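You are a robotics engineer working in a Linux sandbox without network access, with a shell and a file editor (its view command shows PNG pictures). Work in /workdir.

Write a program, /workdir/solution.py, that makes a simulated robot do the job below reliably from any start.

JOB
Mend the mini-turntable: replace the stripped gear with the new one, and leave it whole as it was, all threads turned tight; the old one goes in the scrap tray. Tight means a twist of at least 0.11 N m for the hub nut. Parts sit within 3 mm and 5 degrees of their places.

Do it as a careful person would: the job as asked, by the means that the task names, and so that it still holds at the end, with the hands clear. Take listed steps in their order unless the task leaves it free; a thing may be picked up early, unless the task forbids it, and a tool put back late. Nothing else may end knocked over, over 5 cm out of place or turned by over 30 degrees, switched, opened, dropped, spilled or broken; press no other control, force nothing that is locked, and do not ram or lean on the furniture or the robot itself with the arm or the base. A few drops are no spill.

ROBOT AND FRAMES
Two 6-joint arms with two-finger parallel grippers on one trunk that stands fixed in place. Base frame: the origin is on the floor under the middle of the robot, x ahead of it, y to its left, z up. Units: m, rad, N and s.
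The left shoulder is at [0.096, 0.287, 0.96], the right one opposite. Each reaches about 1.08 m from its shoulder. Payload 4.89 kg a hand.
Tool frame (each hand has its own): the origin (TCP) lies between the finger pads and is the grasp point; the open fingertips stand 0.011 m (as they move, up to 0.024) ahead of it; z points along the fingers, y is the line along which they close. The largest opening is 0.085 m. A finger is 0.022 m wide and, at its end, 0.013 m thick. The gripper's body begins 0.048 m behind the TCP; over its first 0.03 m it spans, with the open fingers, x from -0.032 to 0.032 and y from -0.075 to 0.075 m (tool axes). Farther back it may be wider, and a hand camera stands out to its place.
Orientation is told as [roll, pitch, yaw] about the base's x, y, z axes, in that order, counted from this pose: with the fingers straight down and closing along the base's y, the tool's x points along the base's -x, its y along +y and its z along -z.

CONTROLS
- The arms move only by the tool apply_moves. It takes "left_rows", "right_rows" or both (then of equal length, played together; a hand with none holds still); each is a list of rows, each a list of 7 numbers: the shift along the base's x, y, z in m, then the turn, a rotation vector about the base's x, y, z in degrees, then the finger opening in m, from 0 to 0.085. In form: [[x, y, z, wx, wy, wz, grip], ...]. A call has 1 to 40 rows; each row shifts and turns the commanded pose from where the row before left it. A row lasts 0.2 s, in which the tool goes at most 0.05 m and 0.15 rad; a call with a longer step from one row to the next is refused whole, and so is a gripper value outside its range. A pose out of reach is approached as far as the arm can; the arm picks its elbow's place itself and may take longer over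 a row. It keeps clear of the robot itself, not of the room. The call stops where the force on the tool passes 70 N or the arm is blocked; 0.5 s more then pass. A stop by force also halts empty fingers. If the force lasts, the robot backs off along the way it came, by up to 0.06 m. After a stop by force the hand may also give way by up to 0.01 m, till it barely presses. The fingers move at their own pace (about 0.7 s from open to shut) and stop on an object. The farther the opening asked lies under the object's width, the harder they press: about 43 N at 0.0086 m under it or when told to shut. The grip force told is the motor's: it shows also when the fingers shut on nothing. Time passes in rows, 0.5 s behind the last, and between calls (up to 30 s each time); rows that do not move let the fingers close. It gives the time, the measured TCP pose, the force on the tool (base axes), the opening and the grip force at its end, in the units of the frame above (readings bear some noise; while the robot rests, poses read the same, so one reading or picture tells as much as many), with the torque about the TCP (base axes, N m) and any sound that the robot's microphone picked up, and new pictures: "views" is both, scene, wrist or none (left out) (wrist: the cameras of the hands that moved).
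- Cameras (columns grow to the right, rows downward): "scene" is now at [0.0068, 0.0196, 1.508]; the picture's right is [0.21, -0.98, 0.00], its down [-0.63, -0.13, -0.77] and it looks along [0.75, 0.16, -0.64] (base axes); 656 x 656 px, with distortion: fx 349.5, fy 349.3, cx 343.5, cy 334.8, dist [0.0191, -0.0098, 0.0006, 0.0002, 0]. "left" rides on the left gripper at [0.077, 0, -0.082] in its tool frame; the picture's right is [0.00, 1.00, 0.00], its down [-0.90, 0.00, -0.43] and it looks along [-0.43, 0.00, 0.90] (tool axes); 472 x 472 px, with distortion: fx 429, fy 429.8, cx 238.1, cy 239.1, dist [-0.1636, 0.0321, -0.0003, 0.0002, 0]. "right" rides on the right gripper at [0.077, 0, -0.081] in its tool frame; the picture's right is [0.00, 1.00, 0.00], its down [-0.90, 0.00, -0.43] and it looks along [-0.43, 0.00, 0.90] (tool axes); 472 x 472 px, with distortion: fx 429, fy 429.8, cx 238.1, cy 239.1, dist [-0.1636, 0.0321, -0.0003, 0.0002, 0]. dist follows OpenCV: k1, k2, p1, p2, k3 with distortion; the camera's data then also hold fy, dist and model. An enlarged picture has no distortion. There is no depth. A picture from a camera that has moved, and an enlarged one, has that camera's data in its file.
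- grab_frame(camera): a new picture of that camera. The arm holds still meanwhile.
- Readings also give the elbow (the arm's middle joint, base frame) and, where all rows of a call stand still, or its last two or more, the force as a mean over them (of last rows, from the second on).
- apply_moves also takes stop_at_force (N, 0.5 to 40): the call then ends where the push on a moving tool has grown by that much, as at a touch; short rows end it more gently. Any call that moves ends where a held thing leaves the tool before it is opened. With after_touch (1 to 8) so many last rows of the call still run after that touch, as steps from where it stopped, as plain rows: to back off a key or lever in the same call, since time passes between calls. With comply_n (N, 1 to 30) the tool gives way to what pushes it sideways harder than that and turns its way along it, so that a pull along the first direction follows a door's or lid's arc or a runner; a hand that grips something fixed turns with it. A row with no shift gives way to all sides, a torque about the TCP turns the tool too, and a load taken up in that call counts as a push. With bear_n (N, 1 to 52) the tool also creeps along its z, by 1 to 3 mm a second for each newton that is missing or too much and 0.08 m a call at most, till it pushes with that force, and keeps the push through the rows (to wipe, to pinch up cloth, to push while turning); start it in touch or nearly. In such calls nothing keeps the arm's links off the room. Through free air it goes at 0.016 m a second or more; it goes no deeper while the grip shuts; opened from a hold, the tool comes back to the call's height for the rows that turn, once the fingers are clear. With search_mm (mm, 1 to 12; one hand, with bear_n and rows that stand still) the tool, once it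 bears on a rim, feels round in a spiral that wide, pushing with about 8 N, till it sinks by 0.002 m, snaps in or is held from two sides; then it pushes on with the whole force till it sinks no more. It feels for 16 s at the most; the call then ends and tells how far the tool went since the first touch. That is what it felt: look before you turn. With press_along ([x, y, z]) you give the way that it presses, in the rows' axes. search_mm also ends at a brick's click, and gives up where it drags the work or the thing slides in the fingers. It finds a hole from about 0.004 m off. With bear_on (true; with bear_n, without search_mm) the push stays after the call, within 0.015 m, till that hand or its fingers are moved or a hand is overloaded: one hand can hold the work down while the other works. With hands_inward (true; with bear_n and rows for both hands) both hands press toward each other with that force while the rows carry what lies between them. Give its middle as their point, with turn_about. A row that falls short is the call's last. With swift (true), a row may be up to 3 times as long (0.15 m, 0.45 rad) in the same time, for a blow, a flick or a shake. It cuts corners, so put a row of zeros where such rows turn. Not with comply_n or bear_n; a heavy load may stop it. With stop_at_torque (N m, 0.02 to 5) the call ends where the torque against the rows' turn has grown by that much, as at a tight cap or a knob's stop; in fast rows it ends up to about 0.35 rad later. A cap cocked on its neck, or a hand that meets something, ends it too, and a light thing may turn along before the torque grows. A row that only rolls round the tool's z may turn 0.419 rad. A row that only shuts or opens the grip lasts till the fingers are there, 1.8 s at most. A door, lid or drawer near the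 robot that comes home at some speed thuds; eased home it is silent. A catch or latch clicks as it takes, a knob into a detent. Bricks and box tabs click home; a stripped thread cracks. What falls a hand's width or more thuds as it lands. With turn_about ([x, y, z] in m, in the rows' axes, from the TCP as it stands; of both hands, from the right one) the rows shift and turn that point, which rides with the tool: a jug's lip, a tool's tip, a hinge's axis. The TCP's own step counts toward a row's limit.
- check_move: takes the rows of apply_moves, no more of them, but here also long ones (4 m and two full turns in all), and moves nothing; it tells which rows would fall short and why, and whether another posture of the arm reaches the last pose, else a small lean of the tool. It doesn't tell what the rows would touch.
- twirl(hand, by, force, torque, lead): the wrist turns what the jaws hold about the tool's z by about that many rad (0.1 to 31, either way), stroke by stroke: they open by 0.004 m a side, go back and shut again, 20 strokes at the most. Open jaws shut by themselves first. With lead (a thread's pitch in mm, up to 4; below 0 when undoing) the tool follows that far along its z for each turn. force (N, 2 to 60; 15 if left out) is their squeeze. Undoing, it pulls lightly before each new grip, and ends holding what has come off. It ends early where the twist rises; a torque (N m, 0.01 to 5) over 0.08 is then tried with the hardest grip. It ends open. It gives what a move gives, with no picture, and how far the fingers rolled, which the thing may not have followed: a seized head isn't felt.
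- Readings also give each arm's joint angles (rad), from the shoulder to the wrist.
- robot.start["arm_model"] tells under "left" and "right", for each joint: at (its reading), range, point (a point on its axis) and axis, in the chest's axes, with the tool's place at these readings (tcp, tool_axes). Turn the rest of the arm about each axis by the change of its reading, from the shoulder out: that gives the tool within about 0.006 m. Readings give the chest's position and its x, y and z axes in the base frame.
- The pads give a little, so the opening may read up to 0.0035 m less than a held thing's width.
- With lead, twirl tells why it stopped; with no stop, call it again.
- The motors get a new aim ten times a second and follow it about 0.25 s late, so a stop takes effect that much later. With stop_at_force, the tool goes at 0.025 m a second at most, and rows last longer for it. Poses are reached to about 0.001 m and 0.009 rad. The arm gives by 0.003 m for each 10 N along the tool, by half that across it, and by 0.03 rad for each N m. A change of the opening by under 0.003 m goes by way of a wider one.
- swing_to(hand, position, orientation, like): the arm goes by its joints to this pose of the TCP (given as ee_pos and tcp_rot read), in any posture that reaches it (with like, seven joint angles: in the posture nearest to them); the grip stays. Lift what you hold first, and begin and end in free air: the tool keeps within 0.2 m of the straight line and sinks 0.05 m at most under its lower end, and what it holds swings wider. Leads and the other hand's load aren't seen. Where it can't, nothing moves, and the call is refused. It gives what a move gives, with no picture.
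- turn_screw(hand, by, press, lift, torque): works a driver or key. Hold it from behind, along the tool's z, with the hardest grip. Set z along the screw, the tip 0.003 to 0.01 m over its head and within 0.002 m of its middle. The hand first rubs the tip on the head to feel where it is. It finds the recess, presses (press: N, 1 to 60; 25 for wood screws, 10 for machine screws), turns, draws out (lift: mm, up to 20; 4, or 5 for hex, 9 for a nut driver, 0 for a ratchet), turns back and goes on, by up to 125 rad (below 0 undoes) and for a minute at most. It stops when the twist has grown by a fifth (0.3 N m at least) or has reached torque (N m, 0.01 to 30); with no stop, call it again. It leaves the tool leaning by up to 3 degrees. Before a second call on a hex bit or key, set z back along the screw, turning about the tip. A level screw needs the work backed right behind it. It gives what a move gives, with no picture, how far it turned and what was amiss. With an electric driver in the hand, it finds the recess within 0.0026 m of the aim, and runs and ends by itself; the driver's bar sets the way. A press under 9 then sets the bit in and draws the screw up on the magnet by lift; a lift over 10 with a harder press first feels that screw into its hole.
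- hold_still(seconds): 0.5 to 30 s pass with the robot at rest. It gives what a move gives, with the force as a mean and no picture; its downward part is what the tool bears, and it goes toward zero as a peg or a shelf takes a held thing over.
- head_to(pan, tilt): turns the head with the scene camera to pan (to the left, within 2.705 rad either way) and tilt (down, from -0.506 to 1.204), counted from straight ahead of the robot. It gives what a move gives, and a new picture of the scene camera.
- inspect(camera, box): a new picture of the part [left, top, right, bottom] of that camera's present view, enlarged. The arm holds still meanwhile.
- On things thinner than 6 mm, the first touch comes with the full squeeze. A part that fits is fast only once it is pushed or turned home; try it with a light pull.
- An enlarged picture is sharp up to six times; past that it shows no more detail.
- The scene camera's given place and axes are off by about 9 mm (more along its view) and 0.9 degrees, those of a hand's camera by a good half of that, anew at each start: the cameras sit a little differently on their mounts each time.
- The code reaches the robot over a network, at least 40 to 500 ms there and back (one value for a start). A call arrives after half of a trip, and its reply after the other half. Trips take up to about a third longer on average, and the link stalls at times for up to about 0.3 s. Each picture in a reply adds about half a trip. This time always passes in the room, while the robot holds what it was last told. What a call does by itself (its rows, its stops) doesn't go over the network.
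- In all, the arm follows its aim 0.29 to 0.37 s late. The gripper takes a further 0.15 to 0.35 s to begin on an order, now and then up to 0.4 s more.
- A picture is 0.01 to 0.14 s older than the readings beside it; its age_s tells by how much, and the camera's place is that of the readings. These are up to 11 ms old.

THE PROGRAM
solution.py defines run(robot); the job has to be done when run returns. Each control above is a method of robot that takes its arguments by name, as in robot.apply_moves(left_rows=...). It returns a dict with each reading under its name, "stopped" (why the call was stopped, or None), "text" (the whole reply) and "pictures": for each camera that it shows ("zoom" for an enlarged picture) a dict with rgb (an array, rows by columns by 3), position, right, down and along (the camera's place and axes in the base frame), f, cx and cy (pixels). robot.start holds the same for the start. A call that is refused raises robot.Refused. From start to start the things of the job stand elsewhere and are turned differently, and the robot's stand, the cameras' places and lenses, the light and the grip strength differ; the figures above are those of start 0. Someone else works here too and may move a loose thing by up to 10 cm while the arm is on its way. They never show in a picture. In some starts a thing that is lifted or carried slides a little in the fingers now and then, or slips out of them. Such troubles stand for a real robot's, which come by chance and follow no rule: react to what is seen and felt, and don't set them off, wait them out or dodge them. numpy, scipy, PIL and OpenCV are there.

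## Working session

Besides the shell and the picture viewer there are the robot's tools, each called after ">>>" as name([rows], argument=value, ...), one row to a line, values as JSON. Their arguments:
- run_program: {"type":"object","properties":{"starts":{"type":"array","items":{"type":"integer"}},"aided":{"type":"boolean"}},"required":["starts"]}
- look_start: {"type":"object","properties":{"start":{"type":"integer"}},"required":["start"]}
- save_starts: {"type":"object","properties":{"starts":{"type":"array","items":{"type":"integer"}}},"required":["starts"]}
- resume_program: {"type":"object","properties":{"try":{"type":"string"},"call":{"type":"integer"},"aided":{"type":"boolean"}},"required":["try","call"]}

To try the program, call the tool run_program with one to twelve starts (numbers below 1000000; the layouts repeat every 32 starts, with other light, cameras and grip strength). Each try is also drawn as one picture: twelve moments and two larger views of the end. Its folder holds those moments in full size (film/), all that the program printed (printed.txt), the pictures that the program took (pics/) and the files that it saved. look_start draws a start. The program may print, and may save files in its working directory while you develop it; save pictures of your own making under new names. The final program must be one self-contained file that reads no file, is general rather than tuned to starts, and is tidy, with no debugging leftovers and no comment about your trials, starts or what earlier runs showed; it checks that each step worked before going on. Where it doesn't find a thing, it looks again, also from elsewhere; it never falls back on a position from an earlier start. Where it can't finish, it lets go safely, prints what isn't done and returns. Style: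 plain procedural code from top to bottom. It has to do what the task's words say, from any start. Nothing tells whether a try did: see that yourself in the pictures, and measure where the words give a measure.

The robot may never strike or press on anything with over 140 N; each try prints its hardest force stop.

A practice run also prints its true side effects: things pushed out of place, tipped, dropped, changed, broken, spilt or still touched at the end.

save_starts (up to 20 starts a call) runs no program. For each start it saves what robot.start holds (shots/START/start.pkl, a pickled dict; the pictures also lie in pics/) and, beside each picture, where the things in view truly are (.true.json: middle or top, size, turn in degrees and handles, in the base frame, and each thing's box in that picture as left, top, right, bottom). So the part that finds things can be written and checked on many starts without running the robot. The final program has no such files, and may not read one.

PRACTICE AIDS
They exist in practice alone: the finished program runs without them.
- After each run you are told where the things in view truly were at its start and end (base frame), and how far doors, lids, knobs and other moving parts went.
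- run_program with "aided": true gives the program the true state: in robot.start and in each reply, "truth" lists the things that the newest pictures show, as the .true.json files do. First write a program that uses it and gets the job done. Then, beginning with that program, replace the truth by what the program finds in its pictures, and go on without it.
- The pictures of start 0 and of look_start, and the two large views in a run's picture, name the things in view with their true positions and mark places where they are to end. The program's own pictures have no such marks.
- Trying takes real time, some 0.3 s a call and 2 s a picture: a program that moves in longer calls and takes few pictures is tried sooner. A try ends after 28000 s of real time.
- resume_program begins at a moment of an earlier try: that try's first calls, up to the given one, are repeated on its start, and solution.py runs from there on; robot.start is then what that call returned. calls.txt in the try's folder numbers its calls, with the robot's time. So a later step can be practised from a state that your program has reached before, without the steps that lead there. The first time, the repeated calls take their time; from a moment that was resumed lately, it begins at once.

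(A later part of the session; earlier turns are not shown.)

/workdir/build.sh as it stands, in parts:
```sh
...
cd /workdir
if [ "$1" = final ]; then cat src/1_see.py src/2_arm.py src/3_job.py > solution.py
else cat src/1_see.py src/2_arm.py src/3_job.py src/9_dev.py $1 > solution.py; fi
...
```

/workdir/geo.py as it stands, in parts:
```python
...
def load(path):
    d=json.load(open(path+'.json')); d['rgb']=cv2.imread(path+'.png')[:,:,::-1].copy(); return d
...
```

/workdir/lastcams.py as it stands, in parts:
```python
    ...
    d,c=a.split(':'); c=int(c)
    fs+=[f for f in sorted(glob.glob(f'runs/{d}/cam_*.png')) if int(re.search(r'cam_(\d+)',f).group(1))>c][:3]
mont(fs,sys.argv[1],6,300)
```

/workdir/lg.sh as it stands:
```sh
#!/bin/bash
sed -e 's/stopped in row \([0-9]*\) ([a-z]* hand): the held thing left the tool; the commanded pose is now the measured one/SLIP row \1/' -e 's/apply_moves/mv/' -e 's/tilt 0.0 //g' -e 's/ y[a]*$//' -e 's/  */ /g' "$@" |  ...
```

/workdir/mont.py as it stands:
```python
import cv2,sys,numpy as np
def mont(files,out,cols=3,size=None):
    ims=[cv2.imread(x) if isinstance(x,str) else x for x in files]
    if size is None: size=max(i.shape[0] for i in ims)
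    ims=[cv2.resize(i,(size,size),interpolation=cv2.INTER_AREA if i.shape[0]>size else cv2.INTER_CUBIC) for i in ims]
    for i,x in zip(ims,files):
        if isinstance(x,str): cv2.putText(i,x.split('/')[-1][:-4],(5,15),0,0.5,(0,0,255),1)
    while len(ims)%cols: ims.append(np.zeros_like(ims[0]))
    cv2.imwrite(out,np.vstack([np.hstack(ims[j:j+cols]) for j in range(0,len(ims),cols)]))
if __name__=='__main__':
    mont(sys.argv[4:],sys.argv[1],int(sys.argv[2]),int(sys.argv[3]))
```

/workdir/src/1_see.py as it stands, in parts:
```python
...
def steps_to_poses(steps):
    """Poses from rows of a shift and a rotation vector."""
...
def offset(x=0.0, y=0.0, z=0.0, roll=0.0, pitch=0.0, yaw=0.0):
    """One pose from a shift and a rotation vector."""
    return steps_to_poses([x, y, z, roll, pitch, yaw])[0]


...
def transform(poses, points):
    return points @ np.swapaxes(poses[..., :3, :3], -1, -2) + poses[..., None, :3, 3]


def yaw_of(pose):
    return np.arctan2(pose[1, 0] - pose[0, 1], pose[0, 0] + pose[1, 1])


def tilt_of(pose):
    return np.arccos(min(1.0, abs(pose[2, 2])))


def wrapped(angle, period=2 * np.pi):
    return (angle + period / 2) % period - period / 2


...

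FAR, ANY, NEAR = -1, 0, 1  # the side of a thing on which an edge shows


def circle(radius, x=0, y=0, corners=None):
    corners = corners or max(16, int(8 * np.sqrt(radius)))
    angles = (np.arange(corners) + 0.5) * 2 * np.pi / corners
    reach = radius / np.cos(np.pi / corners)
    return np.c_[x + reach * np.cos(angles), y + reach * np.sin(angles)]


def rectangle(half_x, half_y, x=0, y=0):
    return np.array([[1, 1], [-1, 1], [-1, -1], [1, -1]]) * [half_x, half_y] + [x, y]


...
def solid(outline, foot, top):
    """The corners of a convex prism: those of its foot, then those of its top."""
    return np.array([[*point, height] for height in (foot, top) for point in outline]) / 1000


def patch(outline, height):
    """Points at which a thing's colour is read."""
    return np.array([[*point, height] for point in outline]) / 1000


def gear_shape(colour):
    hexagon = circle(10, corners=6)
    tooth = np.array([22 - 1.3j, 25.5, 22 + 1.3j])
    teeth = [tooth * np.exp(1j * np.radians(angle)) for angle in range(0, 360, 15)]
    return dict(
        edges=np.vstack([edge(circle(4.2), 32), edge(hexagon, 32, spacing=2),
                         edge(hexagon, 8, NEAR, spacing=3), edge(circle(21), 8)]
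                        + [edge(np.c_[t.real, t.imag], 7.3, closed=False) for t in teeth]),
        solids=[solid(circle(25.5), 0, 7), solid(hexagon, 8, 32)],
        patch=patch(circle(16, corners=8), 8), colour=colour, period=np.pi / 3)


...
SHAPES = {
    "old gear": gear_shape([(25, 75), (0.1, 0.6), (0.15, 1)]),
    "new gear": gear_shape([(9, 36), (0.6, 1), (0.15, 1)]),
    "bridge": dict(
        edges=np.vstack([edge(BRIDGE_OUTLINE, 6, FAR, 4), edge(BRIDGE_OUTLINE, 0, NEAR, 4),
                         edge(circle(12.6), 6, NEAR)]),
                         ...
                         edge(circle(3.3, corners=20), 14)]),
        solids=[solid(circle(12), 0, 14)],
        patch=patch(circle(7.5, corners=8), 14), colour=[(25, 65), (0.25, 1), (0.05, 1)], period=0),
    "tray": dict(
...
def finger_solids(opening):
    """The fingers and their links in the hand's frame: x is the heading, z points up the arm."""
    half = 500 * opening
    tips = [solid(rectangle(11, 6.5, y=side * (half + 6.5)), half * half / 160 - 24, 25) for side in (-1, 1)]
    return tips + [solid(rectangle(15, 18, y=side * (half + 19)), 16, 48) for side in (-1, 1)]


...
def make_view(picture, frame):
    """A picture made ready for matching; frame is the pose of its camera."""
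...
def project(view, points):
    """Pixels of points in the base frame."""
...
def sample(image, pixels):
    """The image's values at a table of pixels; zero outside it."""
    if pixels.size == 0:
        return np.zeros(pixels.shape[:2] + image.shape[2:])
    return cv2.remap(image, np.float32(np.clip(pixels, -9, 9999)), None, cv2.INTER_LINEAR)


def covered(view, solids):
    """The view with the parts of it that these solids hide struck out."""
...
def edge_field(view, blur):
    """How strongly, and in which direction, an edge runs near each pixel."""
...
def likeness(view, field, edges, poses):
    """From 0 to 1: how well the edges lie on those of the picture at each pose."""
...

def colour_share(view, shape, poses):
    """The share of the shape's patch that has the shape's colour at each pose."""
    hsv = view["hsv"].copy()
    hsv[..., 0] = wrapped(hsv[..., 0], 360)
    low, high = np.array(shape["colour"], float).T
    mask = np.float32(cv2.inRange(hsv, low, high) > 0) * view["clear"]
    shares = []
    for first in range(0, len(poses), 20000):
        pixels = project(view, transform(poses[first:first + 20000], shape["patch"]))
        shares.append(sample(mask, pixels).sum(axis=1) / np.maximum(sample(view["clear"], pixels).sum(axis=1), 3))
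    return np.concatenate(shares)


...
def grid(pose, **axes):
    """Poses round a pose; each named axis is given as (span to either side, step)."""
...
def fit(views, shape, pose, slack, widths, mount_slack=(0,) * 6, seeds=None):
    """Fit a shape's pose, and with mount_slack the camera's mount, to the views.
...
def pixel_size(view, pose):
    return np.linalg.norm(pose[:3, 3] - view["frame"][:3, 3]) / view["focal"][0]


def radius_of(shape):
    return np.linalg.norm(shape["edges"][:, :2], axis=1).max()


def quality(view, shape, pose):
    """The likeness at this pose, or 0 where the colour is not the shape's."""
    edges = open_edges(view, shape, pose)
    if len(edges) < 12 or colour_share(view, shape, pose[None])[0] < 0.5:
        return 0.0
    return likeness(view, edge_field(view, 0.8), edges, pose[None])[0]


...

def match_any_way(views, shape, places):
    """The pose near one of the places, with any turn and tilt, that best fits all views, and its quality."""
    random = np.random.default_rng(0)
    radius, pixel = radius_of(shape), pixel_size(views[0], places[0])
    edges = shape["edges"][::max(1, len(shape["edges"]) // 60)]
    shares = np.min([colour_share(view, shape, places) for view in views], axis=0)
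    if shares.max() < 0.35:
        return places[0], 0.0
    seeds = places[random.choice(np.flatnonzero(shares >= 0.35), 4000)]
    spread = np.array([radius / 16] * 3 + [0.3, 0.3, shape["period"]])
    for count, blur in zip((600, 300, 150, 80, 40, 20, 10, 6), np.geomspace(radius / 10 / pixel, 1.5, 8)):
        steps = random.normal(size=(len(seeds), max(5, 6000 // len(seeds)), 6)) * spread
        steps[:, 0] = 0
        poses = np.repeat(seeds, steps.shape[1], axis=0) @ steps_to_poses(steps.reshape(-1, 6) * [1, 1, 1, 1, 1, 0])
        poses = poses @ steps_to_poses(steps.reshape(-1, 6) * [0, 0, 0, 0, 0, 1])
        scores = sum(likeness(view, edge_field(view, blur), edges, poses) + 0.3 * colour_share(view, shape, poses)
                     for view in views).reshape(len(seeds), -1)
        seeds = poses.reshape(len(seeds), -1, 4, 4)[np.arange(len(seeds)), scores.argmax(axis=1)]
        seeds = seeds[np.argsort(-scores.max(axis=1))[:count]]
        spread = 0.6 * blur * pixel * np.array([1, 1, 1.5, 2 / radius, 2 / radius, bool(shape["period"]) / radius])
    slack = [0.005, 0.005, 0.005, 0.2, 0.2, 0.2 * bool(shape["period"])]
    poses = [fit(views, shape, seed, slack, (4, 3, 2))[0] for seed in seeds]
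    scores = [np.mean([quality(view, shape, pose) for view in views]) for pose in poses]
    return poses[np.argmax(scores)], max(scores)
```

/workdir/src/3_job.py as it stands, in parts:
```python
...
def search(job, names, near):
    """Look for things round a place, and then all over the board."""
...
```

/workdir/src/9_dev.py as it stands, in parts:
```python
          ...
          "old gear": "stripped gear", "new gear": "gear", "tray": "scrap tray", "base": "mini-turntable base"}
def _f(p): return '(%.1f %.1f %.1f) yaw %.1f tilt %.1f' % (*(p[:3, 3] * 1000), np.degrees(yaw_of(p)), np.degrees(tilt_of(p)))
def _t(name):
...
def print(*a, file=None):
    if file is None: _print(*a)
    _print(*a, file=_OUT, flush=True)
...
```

View /workdir/v/m.png

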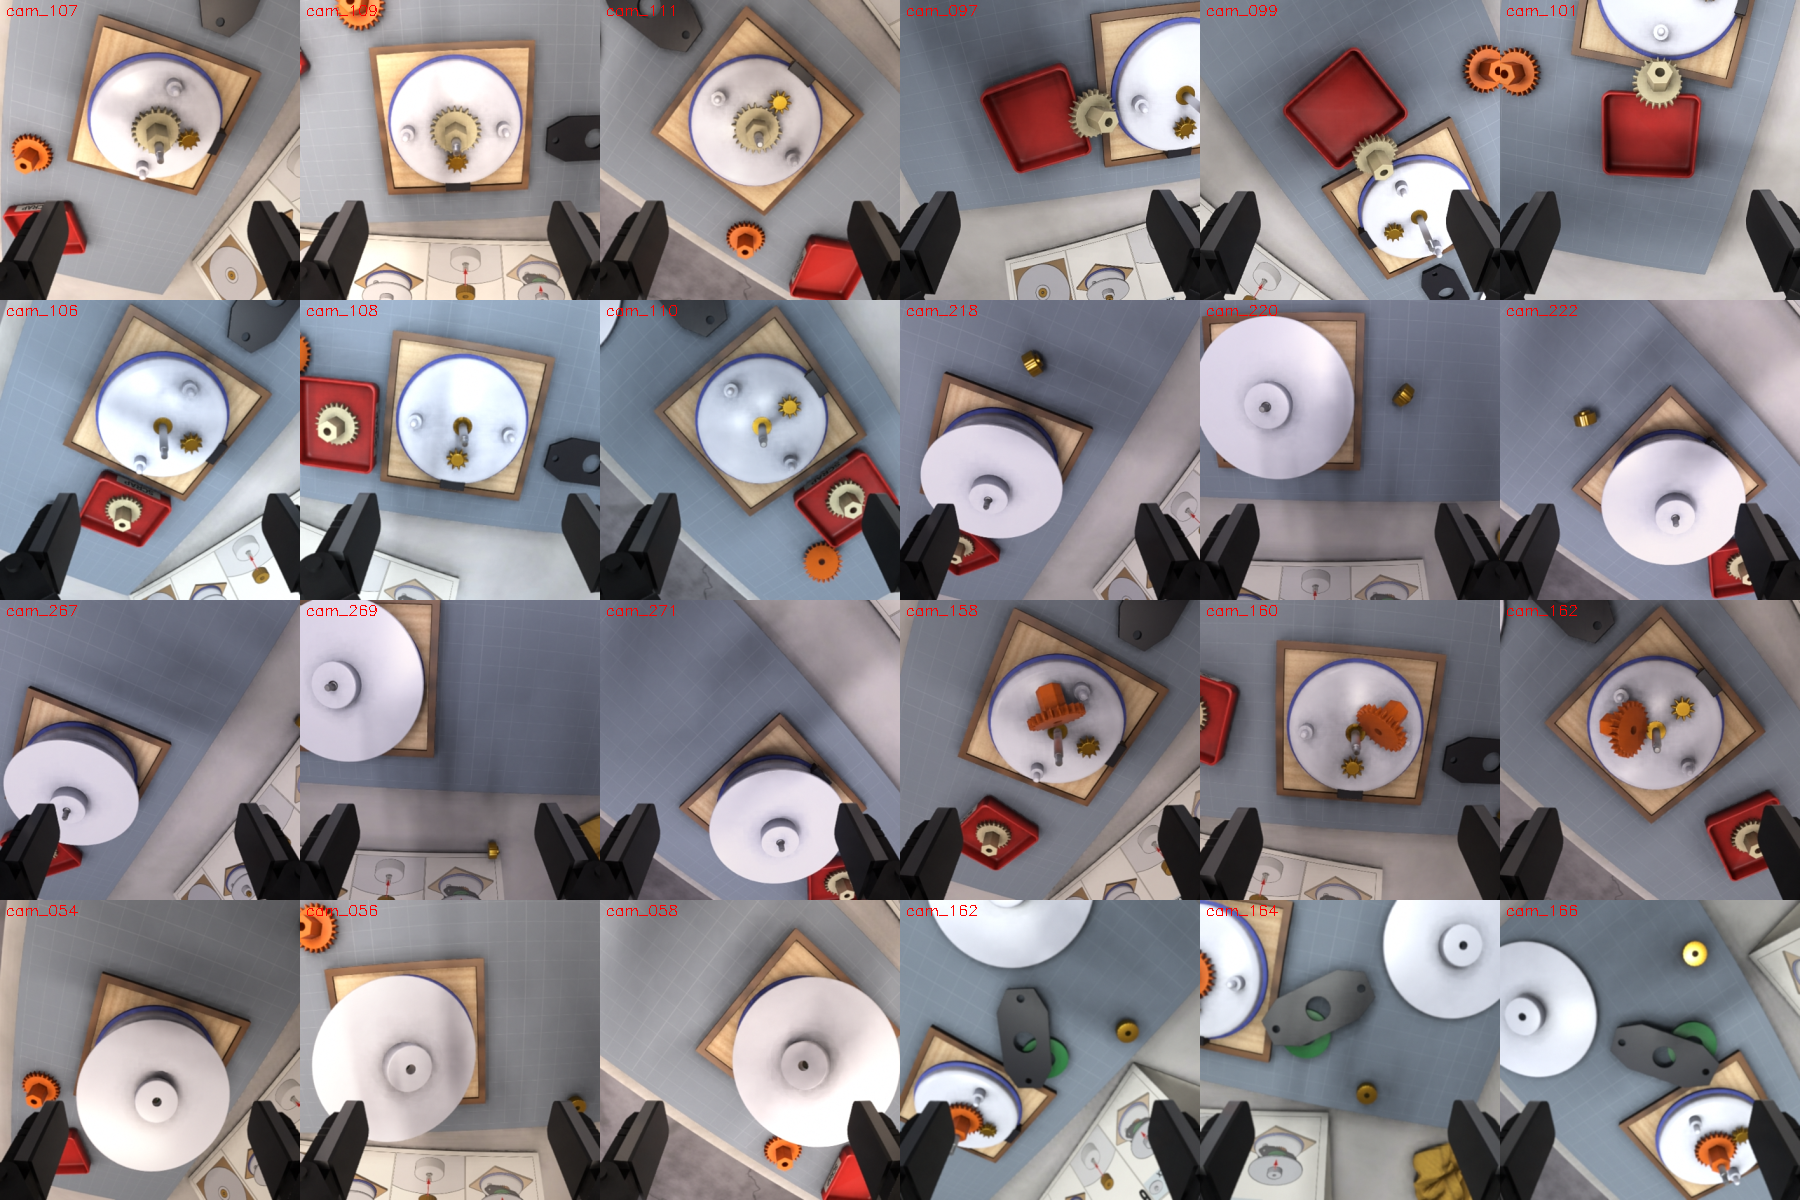

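```bash
cd /workdir && sed -n '/^\[134 /,/^\[16[0-9] .*shut/p' runs/022_start5/log.txt | ./lg.sh | cut -c1-150 | head -24; echo; grep -A12 "FORCED DROP platter" runs/022_start28/log.txt | ./lg.sh | cut -c1-150; echo; sed -n '/^\[166 /,/^\[225 /p' runs/022_start3/log.txt | ./lg.sh | cut -c1-130 | head -30
```

```text
[134 454s] found bridge (615.7 -321.5 771.3) yaw 110.2 tilt 6.3 TRUE [0.616, -0.321] foot 0.765 yaw -70.0 tilt 6
[137 471s] confirm bridge True (615.9 -321.6 771.3) yaw 110.5 tilt 6.3 q[0.75] TRUE [0.616, -0.321] foot 0.765 yaw -70.0 tilt 6
bridge: the fingers did not get hold of it; trying again
[152 498s] confirm bridge False (599.2 -326.3 765.5) yaw 114.2 q[0.18, 0.56, 0.35, 0.29, 0.0] TRUE [0.601, -0.327] foot 0.764 yaw -64.0 tilt 6
[152 498s] CARRY old gear tray
[154 505s] axis (549.7 -425.5 765.5) yaw -90.0 q[0.94] TRUE [0.55, -0.425] foot 0.765 yaw -90.0 tilt 0
[154 505s] confirm old gear True (549.7 -425.5 790.5) yaw -89.8 q[0.41] TRUE [0.549, -0.425] foot 0.79 yaw -90.0 tilt 0
[159 513s] shut right (550.9 -424.4 825.0) yaw 0.0 tilt 0.1 w 19.6 30.1
[162 524s] mv (519.9 -622.2 804.1) yaw 11.4 tilt 0.3 w 19.6 TOUCH [0.0, -0.1, 0.2] aim (519.5 -622.2 837.6) 
[162 524s] release (518.6 -622.5 769.6) yaw -78.6 tilt 0.3 [0.0, -0.1, 0.2]
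[166 528s] confirm tray True (518.4 -622.6 765.5) yaw -78.7 q[0.8] TRUE [0.518, -0.622] foot 0.765 yaw -79.0 tilt 0
[166 528s] confirm old gear True (518.8 -622.2 769.5) yaw -78.1 q[0.67] TRUE [0.517, -0.623] foot 0.769 yaw -78.0 tilt 0
[166 528s] CARRY new gear spindle
[170 534s] confirm new gear True (426.8 -433.1 765.5) yaw -74.2 q[0.59] TRUE [0.427, -0.433] foot 0.765 yaw -14.0 tilt 0
[175 542s] shut right (426.2 -433.8 800.2) yaw 15.7 tilt 0.3 w 20.0 30.3
[178 547s] hold was (0.7 -0.0 -34.7) yaw -90.0 tilt 0.0
[178 547s] hold True (1.0 -0.1 -34.7) yaw -90.0 q[0.52, 0.57] => (548.9 -426.9 864.8) yaw -89.9 tilt 0.2 TRUE [0.549, -0.427] foot 0.864 yaw -30.0 til
[178 547s] axis (550.0 -424.8 765.5) yaw -90.0 q[0.93] TRUE [0.55, -0.425] foot 0.765 yaw -90.0 tilt 0
[181 553s] mv (550.4 -424.7 872.2) yaw 0.1 tilt 0.2 w 20.0 TOUCH [0.0, -0.1, 0.9] aim (549.0 -424.8 889.2) 
[182 561s] mv (548.6 -424.6 825.1) yaw 0.1 tilt 0.3 w 20.0 SPIRAL it sank and bears again, or is held from two [0.1, 0.2, 1.4] aim (550.4 -424.7 872.2
[182 561s] release (549.5 -424.8 790.4) yaw -89.9 tilt 0.3 [0.1, 0.2, 1.4]
[186 565s] axis (549.6 -424.5 765.5) yaw -90.0 q[0.94] TRUE [0.55, -0.425] foot 0.765 yaw -90.0 tilt 0
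[186 565s] confirm new gear True (549.4 -424.6 790.5) yaw -89.8 q[0.5] TRUE [0.55, -0.425] foot 0.79 yaw -30.0 tilt 0
[186 565s] CARRY bridge spindle

FORCED DROP platter at 152 mm from the axis
platter: it slipped out of the fingers; trying again
[89 380s] FALLEN platter (634.5 276.7 790.7) yaw -45.2 tilt 0.1
 any way (667.8 262.5 770.5) yaw -47.2 tilt 4.0 0.94 q[0.95, 0.93, 0.95, 0.95, 0.93]
[96 392s] found platter (667.8 262.5 770.5) yaw -45.2 tilt 4.0 TRUE [0.667, 0.263] foot 0.764 yaw -44.0 tilt 4
[98 407s] confirm platter True (667.9 262.5 770.5) yaw -45.2 tilt 4.0 q[0.93] TRUE [0.667, 0.263] foot 0.764 yaw -44.0 tilt 4
platter: the fingers did not get hold of it; trying again
[106 420s] confirm platter False (583.1 314.2 765.0) yaw -45.2 q[0.1, 0.74, 0.1, 0.13, 0.1] TRUE [0.583, 0.314] foot 0.765 yaw -46.0 tilt 0
[106 420s] CARRY ring board
[108 424s] axis (794.9 193.8 765.0) yaw -45.3 q[0.91] TRUE [0.795, 0.194] foot 0.765 yaw -45.0 tilt 0
[108 424s] confirm ring True (795.0 193.8 807.0) yaw -45.3 q[0.84] TRUE [0.795, 0.194] foot 0.807 yaw -45.0 tilt 0
[112 432s] shut left (794.7 193.8 827.5) yaw -15.4 tilt 0.3 w 53.5 29.7
[115 445s] mv (650.8 431.0 785.6) yaw -15.4 tilt 0.3 w 53.5 TOUCH [0.9, 0.7, 0.9] aim (651.9 431.4 810.0)

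[166 556s] found bridge (748.7 258.4 773.6) yaw -7.8 tilt 12.3 TRUE [0.749, 0.258] foot 0.764 yaw -8.0 tilt 7
[168 573s] confirm bridge True (748.5 258.4 773.6) yaw -8.1 tilt 12.3 q[0.59] TRUE [0.749, 0.258] foot 0.764 yaw -8.0 tilt 7
[172 580s] mv (745.7 255.7 794.8) yaw -8.1 tilt 12.5 w 15.6 SLIP row 1 [0.5, 1.1, 2.4] aim (745.7 254.9 793.6)
bridge: the fingers did not get hold of it; trying again
[199 636s] calibrated right (752.7 277.6 770.5) yaw -8.6 tilt 12.3 [-76.2 -7.7 78.1] q[0.0, 0.83, 0.34, 0.2, 0.16] TRUE [0.758, 0.
[204 650s] confirm bridge True (750.9 278.2 770.4) yaw -7.5 tilt 12.3 q[0.73] TRUE [0.751, 0.277] foot 0.765 yaw -9.0 tilt 7
bridge: the fingers did not get hold of it; trying again
[217 677s] confirm bridge False (753.8 298.0 765.3) yaw -4.4 q[0.26, 0.63, 0.31, 0.33, 0.29] TRUE [0.753, 0.296] foot 0.764 yaw -6
[219 682s] confirm bridge True (754.9 296.3 765.3) yaw -3.7 q[0.55] TRUE [0.753, 0.296] foot 0.764 yaw -6.0 tilt 7
[221 687s] mv (751.2 295.0 789.1) yaw -4.0 tilt 11.1 w 67.9 TOUCH [0.0, 0.3, 1.9] aim (753.1 297.1 818.1)
[223 691s] shut left (752.6 294.8 792.2) yaw -4.2 tilt 11.0 w 54.8 35.8
[225 697s] mv (674.6 380.3 816.1) yaw -45.1 tilt 11.4 w 0.1 SLIP row 10 [-0.1, 0.4, 0.1] aim (752.9 296.0 817.1)
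```

```bash
cd /workdir && python3 - <<'EOF'
import cv2,numpy as np
from mont import mont
def crop(f,x,y,r=40):
    im=cv2.imread(f); s=472/300; x=int(x*s); y=int(y*s)
    im=cv2.copyMakeBorder(im,r,r,r,r,0); return im[y:y+2*r,x:x+2*r].copy()
L=[crop('runs/022_start7/cam_218.png',134,63),crop('runs/022_start7/cam_220.png',204,95),crop('runs/022_start7/cam_222.png',86,118),crop('runs/022_start7/cam_269.png',193,250)]
import glob
L+=[cv2.imread(f) for f in sorted(glob.glob('runs/022_start7/cam_2[2-6]*.png'))[2:10]]
mont(L,'v/m.png',4,340)
EOF
```

```text
(no output)
```

View /workdir/v/m.png

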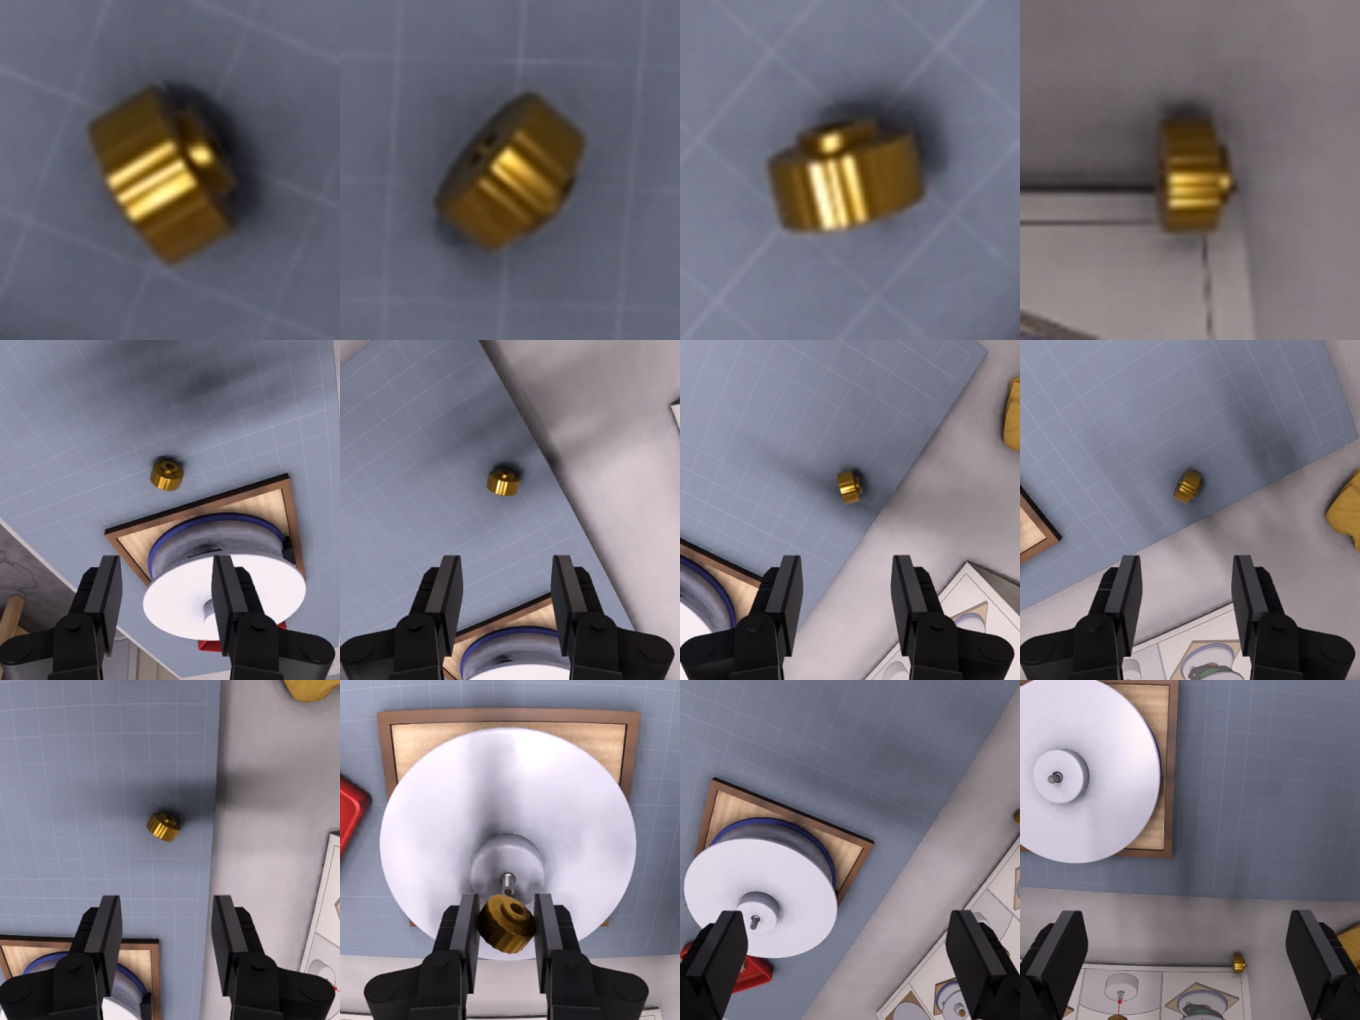

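```bash
cd /workdir && cat > t_common.py <<'EOF'
import json,time,glob,pickle,sys,os,re
for _f in ('1_see','2_arm','3_job'): exec(open('/workdir/src/%s.py'%_f).read())
from mont import mont
def cam(run,n):
    """view, truth, job of a saved dev picture"""
    pic,truth,job=pickle.load(open(f'/workdir/runs/{run}/cam_{n:03d}.pkl','rb')); tool,mount,op=np.load(f'/workdir/runs/{run}/cam_{n:03d}.npy')
    pic['rgb']=cv2.imread(f'/workdir/runs/{run}/cam_{n:03d}.png')[:,:,::-1].copy()
    v=covered(make_view(pic,tool@mount),[transform(tool,c) for c in finger_solids(op[0,0])]); v['tool']=tool
    return v,{t['name']:t for t in truth or []},job
def cams_after(run,c,k=3):
    return [n for n in sorted(int(re.search(r'cam_(\d+)',f).group(1)) for f in glob.glob(f'/workdir/runs/{run}/cam_*.png')) if n>c][:k]
def show(v,items,z=2,text=''):
    im=np.uint8(v['smooth'][:,:,::-1]*(0.65+0.35*v['clear'][...,None])); im[...,2]+=np.uint8(30*(1-v['clear']))
    im=cv2.resize(im,None,fx=z,fy=z,interpolation=cv2.INTER_CUBIC)
    for sh,pose in items:
        for c in sh['solids']:
            cv2.polylines(im,[cv2.convexHull(np.int32((project(v,transform(pose,c))+.5)*z))],True,(255,0,255),1)
    cv2.putText(im,text,(5,25),0,0.8,(0,0,255),2)
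    return im
def fmt(p): return '(%.1f %.1f %.1f) yaw %.1f tilt %.1f'%(*(p[:3,3]*1000),np.degrees(yaw_of(p)),np.degrees(np.arccos(np.clip(p[2,2],-1,1))))
EOF
sed -i '/^exec(open(.src.2_arm/d' t_plan.py
cat > t_col.py <<'EOF'
from t_common import *
for run in sorted(glob.glob('runs/022_*'))+sorted(glob.glob('runs/020_*'))[:4]:
    run=run[5:]; out=[]
    log=open(f'runs/{run}/log.txt').read()
    for name in ('old gear','new gear','nut'):
        m=re.search(r'\[(\d+) \d+s\]\s+confirm %s True'%name,log)
        if not m: continue
        v,_,job=cam(run,int(m.group(1))); pose=job['things'][name]
        pts=np.vstack([c*[.6,.6,1] for c in SHAPES[name]['solids']]); 
        hsv=sample(v['hsv'],project(v,transform(pose,pts))[None])[0]
        out.append('%s h%d-%d s%.2f-%.2f'%(name[:3],*np.percentile(hsv[:,0],[15,85]),*np.percentile(hsv[:,1],[15,85])))
        if name=='old gear':
            for nm,pp in (('wood',patch(rectangle(66,66),4)),('rim',patch(rectangle(80,80),8))):
                hsv=sample(v['hsv'],project(v,transform(job['things']['frame'],pp))[None])[0]; hsv=hsv[hsv[:,1]>0.12]
                if len(hsv): out.append('%s h%d s%.2f'%(nm,*np.median(hsv[:,:2],axis=0)))
    print(run[4:],' | '.join(out))
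EOF
python3 t_col.py; d=runs/022_start5; python3 mont.py v/m.png 3 400 $d/cam_134.png $d/cam_137.png $d/cam_152.png; sed -n 137,153p $d/calls.txt | cut -c1-150
```

```text
start11 old h39-41 s0.25-0.30 | wood h32 s0.35 | rim h24 s0.49 | new h16-19 s0.80-0.89 | nut h35-38 s0.69-0.89
start12 old h39-42 s0.16-0.22 | wood h29 s0.28 | rim h21 s0.42 | nut h34-38 s0.64-0.87
start16 old h41-44 s0.25-0.28 | wood h33 s0.33 | rim h24 s0.45 | nut h34-37 s0.75-0.88
start17 old h54-60 s0.14-0.18 | wood h35 s0.27 | rim h24 s0.40 | new h19-22 s0.71-0.80 | nut h37-41 s0.57-0.84
start22 old h39-42 s0.20-0.27 | wood h30 s0.31 | rim h22 s0.45 | new h17-19 s0.71-0.84 | nut h35-37 s0.64-0.87
start25 old h35-38 s0.27-0.31 | wood h28 s0.38 | rim h21 s0.50 | new h16-18 s0.83-0.88 | nut h33-36 s0.67-0.90
start28 old h35-37 s0.26-0.33 | wood h30 s0.36 | rim h21 s0.49 | new h15-19 s0.80-0.88 | nut h33-36 s0.67-0.87
start3 old h47-50 s0.21-0.25 | wood h34 s0.33 | rim h26 s0.46 | new h18-21 s0.76-0.82 | nut h37-40 s0.66-0.87
start5 old h43-46 s0.21-0.25 | wood h32 s0.31 | rim h23 s0.39 | new h18-20 s0.82-0.85 | nut h35-37 s0.63-0.86
start6 old h36-38 s0.32-0.36 | wood h32 s0.40 | rim h23 s0.54 | nut h34-36 s0.72-0.88
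start7 old h33-36 s0.21-0.26 | wood h26 s0.32 | rim h19 s0.47 | new h16-19 s0.73-0.83 | nut h34-37 s0.64-0.85
start9 old h37-39 s0.33-0.40 | wood h31 s0.42 | rim h24 s0.55 | nut h34-37 s0.74-0.91
start10 old h40-43 s0.26-0.30 | wood h32 s0.36 | rim h24 s0.49 | new h17-19 s0.81-0.88 | nut h35-38 s0.68-0.88
start11 old h40-41 s0.25-0.30 | wood h32 s0.35 | rim h23 s0.50 | new h16-19 s0.80-0.89 | nut h34-37 s0.67-0.91
start16 old h41-44 s0.25-0.28 | wood h33 s0.33 | rim h24 s0.45 | new h18-20 s0.75-0.85 | nut h34-37 s0.75-0.89
start18 old h38-41 s0.28-0.32 | wood h31 s0.38 | rim h23 s0.51 | new h17-20 s0.83-0.87 | nut h34-37 s0.66-0.90
137 470.9 s grab_frame
138 473.1 s apply_moves
139 474.2 s apply_moves
140 476.5 s apply_moves
141 477.6 s apply_moves
142 480.2 s apply_moves
143 482.7 s apply_moves
144 483.9 s apply_moves
145 485.0 s apply_moves
146 486.1 s apply_moves
147 487.4 s apply_moves
148 488.6 s apply_moves
149 496.1 s apply_moves
150 497.2 s apply_moves
151 498.4 s apply_moves
152 498.5 s grab_frame
153 505.0 s apply_moves
```

View /workdir/v/m.png

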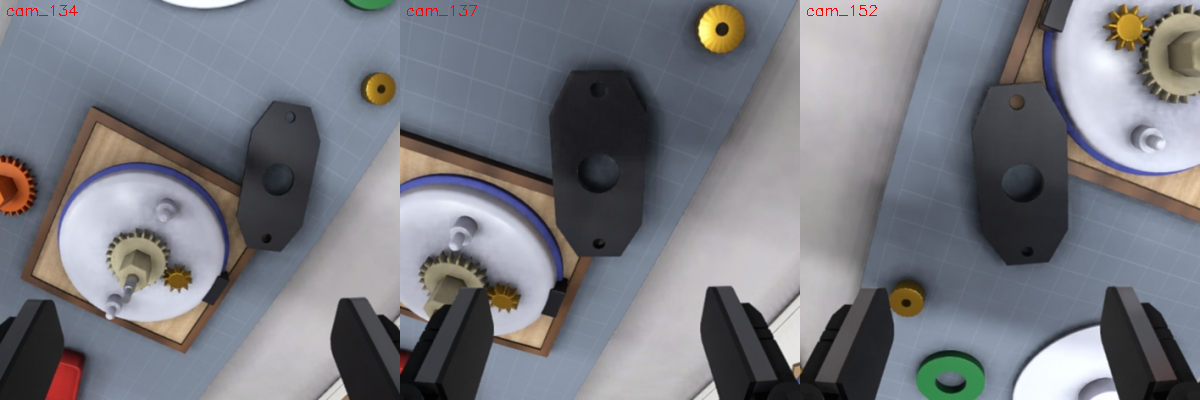

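```bash
cd /workdir && python3 - <<'EOF'
p='src/1_see.py'; s=open(p).read()
a=s.index('def match_any_way(')
s=s[:a]+'''def outline_fit(views, masks, shape, poses):
    """Up to 1: how well the shape's outline at each pose parts its colour from the rest of the views."""
    rims = [rim[::max(1, len(rim) // 12)] for corners in shape["solids"] for rim in np.split(corners, 2)]
    core = np.vstack([0.8 * rim + 0.2 * (rims[k // 2 * 2] + rims[k // 2 * 2 + 1]).mean(axis=0) / 2
                      for k, rim in enumerate(rims)])
    directions = circle(1)
    inside, outside, seen = 0, 0, 0
    for view, mask in zip(views, masks):
        pixels = project(view, transform(poses, np.vstack(rims)))
        outline = pixels[np.arange(len(poses))[:, None], (pixels @ directions.T).argmax(axis=1)]
        pixels = project(view, transform(poses, core))
        inside += sample(mask, pixels).mean(axis=1)
        outside += sample(mask, outline + 3 * directions).mean(axis=1)
        seen += sample(view["clear"], pixels).mean(axis=1)
    return (inside - outside) / np.maximum(seen, 0.6 * len(views))


def match_fallen(views, shape, places, toppled):
    """The pose that best fits all views, with the shape's middle near one of the places, and its quality.

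    Poses are shaken by ever smaller steps, and the better ones are kept. A part that stands
    is judged by its edges and its outline, a toppled one by its outline alone.
    """
    random = np.random.default_rng(0)
    radius, pixel = radius_of(shape), pixel_size(views[0], places[len(places) // 2])
    middle = offset(z=np.vstack(shape["solids"])[:, 2].mean())
    masks = [colour_mask(view, shape) for view in views]
    probes = transform(places, patch(circle(600 * radius, corners=4), 0))
    shares = np.sort([np.concatenate([sample(mask, project(view, batch)).mean(axis=1)
                                      for batch in np.array_split(probes, 50)])
                      for view, mask in zip(views, masks)], axis=0)[-2:].min(axis=0)
    if shares.max() < 0.45:
        return places[0], 0.0
    seeds = places[random.choice(np.flatnonzero(shares >= 0.45), 4000)]
    turns = Rotation.random(4000, 0).as_rotvec() * [toppled, toppled, 1]
    seeds = seeds @ steps_to_poses(np.c_[np.zeros((4000, 3)), turns])
    spread = np.array([radius / 12] * 3 + [0.3] * 3)
    edges = shape["edges"][::max(1, len(shape["edges"]) // 60)]
    for count, blur in zip((600, 300, 150, 80, 40, 20, 10, 6), np.geomspace(max(3, radius / 10 / pixel), 1.5, 8)):
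        steps = random.normal(size=(len(seeds), max(5, 5000 // len(seeds)), 6)) * spread
        steps[:, 0] = 0
        tried = np.repeat(seeds, steps.shape[1], axis=0) @ steps_to_poses(steps.reshape(-1, 6))
        poses = tried @ np.linalg.inv(middle)
        scores = outline_fit(views, [cv2.GaussianBlur(mask, (0, 0), blur) for mask in masks], shape, poses)
        if not toppled:
            scores += 2 * np.mean([likeness(view, edge_field(view, blur), edges, poses) for view in views], axis=0)
        scores = (scores * ((poses[:, 2, 2] < np.cos(TOPPLED)) == toppled)).reshape(len(seeds), -1)
        seeds = tried.reshape(len(seeds), -1, 4, 4)[np.arange(len(seeds)), scores.argmax(axis=1)]
        seeds = seeds[np.argsort(-scores.max(axis=1))[:count]]
        spread = 0.6 * blur * pixel * np.array([1, 1, 1.5, 2 / radius, 2 / radius, 1.5 / radius])
    poses = seeds @ np.linalg.inv(middle)
    if toppled:
        return poses[0], outline_fit(views, masks, shape, poses[:1])[0]
    slack = [0.005, 0.005, 0.005, 0.2, 0.2, 0.2 * bool(shape["period"])]
    poses = [fit(views, shape, pose, slack, (4, 3, 2))[0] for pose in poses]
    scores = [np.median([quality(view, shape, pose) for view in views]) for pose in poses]
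    return poses[np.argmax(scores)], max(scores)
'''
s=s.replace('''def colour_share(view, shape, poses):
    """The share of the shape's patch that has the shape's colour at each pose."""
    hsv = view["hsv"].copy()
    hsv[..., 0] = wrapped(hsv[..., 0], 360)
    low, high = np.array(shape["colour"], float).T
    mask = np.float32(cv2.inRange(hsv, low, high) > 0) * view["clear"]
    shares = []
''','''def colour_mask(view, shape):
    """1 where the view has the shape's colour, else 0."""
    low, high = np.array(shape["colour"], float).T
    return np.float32(cv2.inRange(view["hsv"], low, high) > 0) * view["clear"]


def colour_share(view, shape, poses):
    """The share of the shape's patch that has the shape's colour at each pose."""
    mask, shares = colour_mask(view, shape), []
''')
s=s.replace('''    return dict(
        frame=frame, smooth=smooth, hsv=cv2.cvtColor(smooth / 255, cv2.COLOR_RGB2HSV),''','''    hsv = cv2.cvtColor(smooth / 255, cv2.COLOR_RGB2HSV)
    hsv[..., 0] = wrapped(hsv[..., 0], 360)
    return dict(
        frame=frame, smooth=smooth, hsv=hsv,''')
s=s.replace('''    return np.arccos(min(1.0, abs(pose[2, 2])))''','''    return np.arccos(np.clip(pose[2, 2], -1, 1))''')
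s=s.replace('''        solids=[solid(circle(12), 0, 14)],
        patch=patch(circle(7.5, corners=8), 14)''','''        solids=[solid(circle(12), 3.5, 14), solid(circle(6), 0, 3.5)],
        patch=patch(circle(7.5, corners=8), 14)''')
s=s.replace('''FAR, ANY, NEAR = -1, 0, 1  # the side of a thing on which an edge shows
''','''FAR, ANY, NEAR = -1, 0, 1  # the side of a thing on which an edge shows
TOPPLED = 0.9  # the tilt past which a thing no longer counts as standing
''')
s=s.replace("np.vstack(shape[\"solids\"])[:, 2].mean())","np.vstack(shape[\"solids\"])[:, 2].mean())")
open(p,'w').write(s)
EOF
cat > t_fall.py <<'EOF'
from t_common import *
import multiprocessing as mp
NAMES = {"nut": "hub nut", "platter": "mini-turntable platter", "ring": "slip ring", "bridge": "gear bridge","old gear": "stripped gear", "new gear": "gear"}
def learned(run,name):
    log=open(f'runs/{run}/log.txt').read()
    m=re.search(r'\[(\d+) \d+s\]\s+confirm %s True'%name,log)
    v,_,job=cam(run,int(m.group(1)))
    h,s,_=np.median(sample(v['hsv'],project(v,transform(job['things'][name][None],SHAPES[name]['patch'])))[0],axis=0)
    return [(h-4-6*s,h+4+6*s),(0.68*s,1.35*s),(0.05,1)]
def one(a):
    run,c,name=a
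    L=[cam(run,n) for n in cams_after(run,c)]; views=[l[0] for l in L]; job=L[0][2]; T={}
    for l in L: T.update(l[1])
    shape=SHAPES[name]; t0=time.time()
    if name in ('nut','old gear','new gear'): shape=dict(shape,colour=learned(run,name))
    step=max(0.003,radius_of(shape)/8); centre=offset(*job['lost at'][:2,3],job['level']+0.035)
    places=grid(centre,x=(0.12,step),y=(0.12,step),z=(0.048,step)); out=[]; ims=[]
    for top in (False,True)[:1+(name in ('nut','old gear','new gear'))]:
        pose,q=match_fallen(views,shape,places,top)
        o=outline_fit(views,[colour_mask(v,shape) for v in views],shape,pose[None])[0]
        out.append('%s q%.2f o%.2f'%(fmt(pose),q,o))
    t=T.get(NAMES[name],{})
    return '%s %d %s: %s TRUE %s %s %.0fs'%(run[4:],c,name,' | '.join(out),t.get('centre'),t.get('tilt'),time.time()-t0)
if __name__=='__main__':
    cases=[]
    for f in sorted(sum([glob.glob('runs/'+a+'/log.txt') for a in sys.argv[1:]],[])):
        for m in re.finditer(r'slipped out.*\n(?:.*\n){0,2}?\[(\d+) \d+s\] FALLEN (.*?) \(',open(f).read()):
            cases.append((f.split('/')[1],int(m.group(1)),m.group(2)))
    with mp.Pool(4) as P:
        for r in P.imap(one,cases): print(r)
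EOF
nproc; OMP_NUM_THREADS=1 OPENBLAS_NUM_THREADS=1 python3 t_fall.py '022_*' | sed 's/ yaw [-0-9.]*//g'
```

```text
2
start11 138 new gear: (721.9 49.7 789.1) tilt 0.1 q0.56 o0.99 | (721.7 48.5 795.8) tilt 170.3 q1.00 o1.00 TRUE [0.722, 0.05, 0.805] 0 30s
start12 75 ring: (723.7 354.7 765.0) tilt 1.5 q0.89 o0.90 TRUE [0.724, 0.355, 0.769] 0 26s
start12 105 old gear: (760.2 229.4 790.0) tilt 0.3 q0.44 o0.89 | (761.0 231.5 798.0) tilt 156.3 q0.93 o0.93 TRUE [0.759, 0.228, 0.806] 0 33s
start16 94 old gear: (608.4 -471.1 782.7) tilt 24.9 q0.62 o0.89 | (607.2 -472.9 780.9) tilt 52.5 q0.94 o0.94 TRUE [0.606, -0.464, 0.797] 25 31s
start16 176 old gear: (503.0 -408.2 769.8) tilt 11.9 q0.61 o0.96 | (499.6 -408.5 776.6) tilt 146.3 q0.98 o0.98 TRUE [0.498, -0.408, 0.786] 12 30s
start17 103 new gear: (640.9 109.4 752.1) tilt 0.0 q0.00 o0.00 | (640.9 109.4 752.1) tilt 0.0 q0.00 o0.00 TRUE [0.866, 0.053, 0.782] 122 1s
start22 48 nut: (826.1 245.8 836.8) tilt 0.3 q0.87 o0.93 | (825.0 245.3 854.0) tilt 169.9 q0.99 o0.99 TRUE [0.826, 0.246, 0.843] 0 45s
start22 106 bridge: (755.6 325.3 775.7) tilt 10.8 q0.74 o0.34 TRUE [0.755, 0.326, 0.779] 11 23s
start22 190 bridge: (803.5 314.4 777.8) tilt 20.0 q0.88 o0.39 TRUE [0.803, 0.315, 0.781] 20 23s
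start25 78 bridge: (797.2 268.6 771.0) tilt 7.0 q0.79 o0.11 TRUE [0.797, 0.269, 0.774] 6 24s
start25 95 bridge: (735.2 290.8 765.5) tilt 1.3 q0.88 o0.25 TRUE [0.735, 0.291, 0.768] 0 24s
start25 155 new gear: (808.2 169.2 789.8) tilt 50.9 q0.11 o0.75 | (811.0 164.6 813.1) tilt 115.7 q0.99 o0.99 TRUE [0.797, 0.165, 0.806] 123 29s
start28 41 nut: (789.4 209.2 836.4) tilt 0.4 q0.88 o0.90 | (789.1 208.7 854.3) tilt 178.5 q0.98 o0.98 TRUE [0.79, 0.209, 0.843] 0 49s
start28 59 nut: (780.7 231.5 820.8) tilt 0.7 q0.89 o0.88 | (780.7 231.3 838.7) tilt 178.8 q0.97 o0.97 TRUE [0.781, 0.231, 0.828] 0 43s
start28 89 platter: (667.8 262.5 770.5) tilt 4.0 q0.95 o0.26 TRUE [0.667, 0.263, 0.781] 4 30s
start28 199 bridge: (717.2 160.6 779.3) tilt 23.0 q0.84 o0.75 TRUE [0.716, 0.16, 0.782] 23 26s
start3 70 ring: (777.1 273.6 764.4) tilt 2.7 q0.83 o1.00 TRUE [0.777, 0.274, 0.769] 0 34s
start3 141 bridge: (791.6 196.0 789.7) tilt 15.8 q0.87 o0.58 TRUE [0.791, 0.197, 0.793] 15 30s
start3 159 bridge: (748.7 258.4 773.6) tilt 12.3 q0.69 o0.46 TRUE [0.749, 0.258, 0.775] 7 28s
start3 228 bridge: (692.5 363.5 764.5) tilt 2.9 q0.83 o0.50 TRUE [0.693, 0.364, 0.768] 0 27s
start3 257 bridge: (676.2 374.8 764.7) tilt 1.1 q0.83 o0.49 TRUE [0.676, 0.375, 0.768] 0 27s
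start5 59 platter: (521.0 -335.1 793.1) tilt 22.1 q0.90 o0.33 TRUE [0.519, -0.332, 0.803] 22 32s
start5 107 bridge: (549.8 -425.5 801.6) tilt 1.4 q0.88 o0.92 TRUE [0.55, -0.426, 0.804] 0 26s
start5 127 bridge: (615.7 -321.5 771.4) tilt 6.3 q0.88 o0.55 TRUE [0.616, -0.321, 0.774] 6 26s
start6 51 platter: (792.1 54.8 839.0) tilt 29.9 q0.86 o0.55 TRUE [0.788, 0.058, 0.848] 30 28s
start6 104 old gear: (795.6 53.7 793.9) tilt 2.9 q0.38 o0.91 | (797.2 53.2 801.1) tilt 171.3 q0.97 o0.97 TRUE [0.795, 0.053, 0.81] 3 34s
start7 117 new gear: (785.4 -61.0 771.9) tilt 15.9 q0.63 o1.00 | (792.5 -66.2 780.4) tilt 95.7 q1.00 o1.00 TRUE [0.782, -0.064, 0.787] 16 37s
start7 135 new gear: (729.5 -47.8 764.3) tilt 0.2 q0.62 o1.00 | (730.1 -48.5 771.9) tilt 171.2 q0.99 o0.99 TRUE [0.729, -0.047, 0.781] 0 39s
start7 215 nut: (703.9 135.9 764.4) tilt 18.5 q0.49 o0.52 | (709.3 144.8 778.4) tilt 90.9 q0.85 o0.85 TRUE [0.703, 0.141, 0.777] 90 42s
start7 264 nut: (639.0 35.7 752.0) tilt 0.0 q0.00 o0.00 | (639.0 35.7 752.0) tilt 0.0 q0.00 o0.00 TRUE [0.837, 0.339, 0.752] 90 2s
start9 56 platter: (747.0 77.8 810.3) tilt 36.9 q0.84 o0.50 TRUE [0.741, 0.081, 0.818] 37 26s
start9 75 platter: (584.8 162.4 765.3) tilt 0.0 q0.95 o0.24 TRUE [0.585, 0.162, 0.776] 0 24s
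start9 120 old gear: (795.4 52.8 789.8) tilt 0.5 q0.43 o0.94 | (795.9 52.2 798.0) tilt 170.0 q0.98 o0.98 TRUE [0.794, 0.052, 0.806] 0 27s
```

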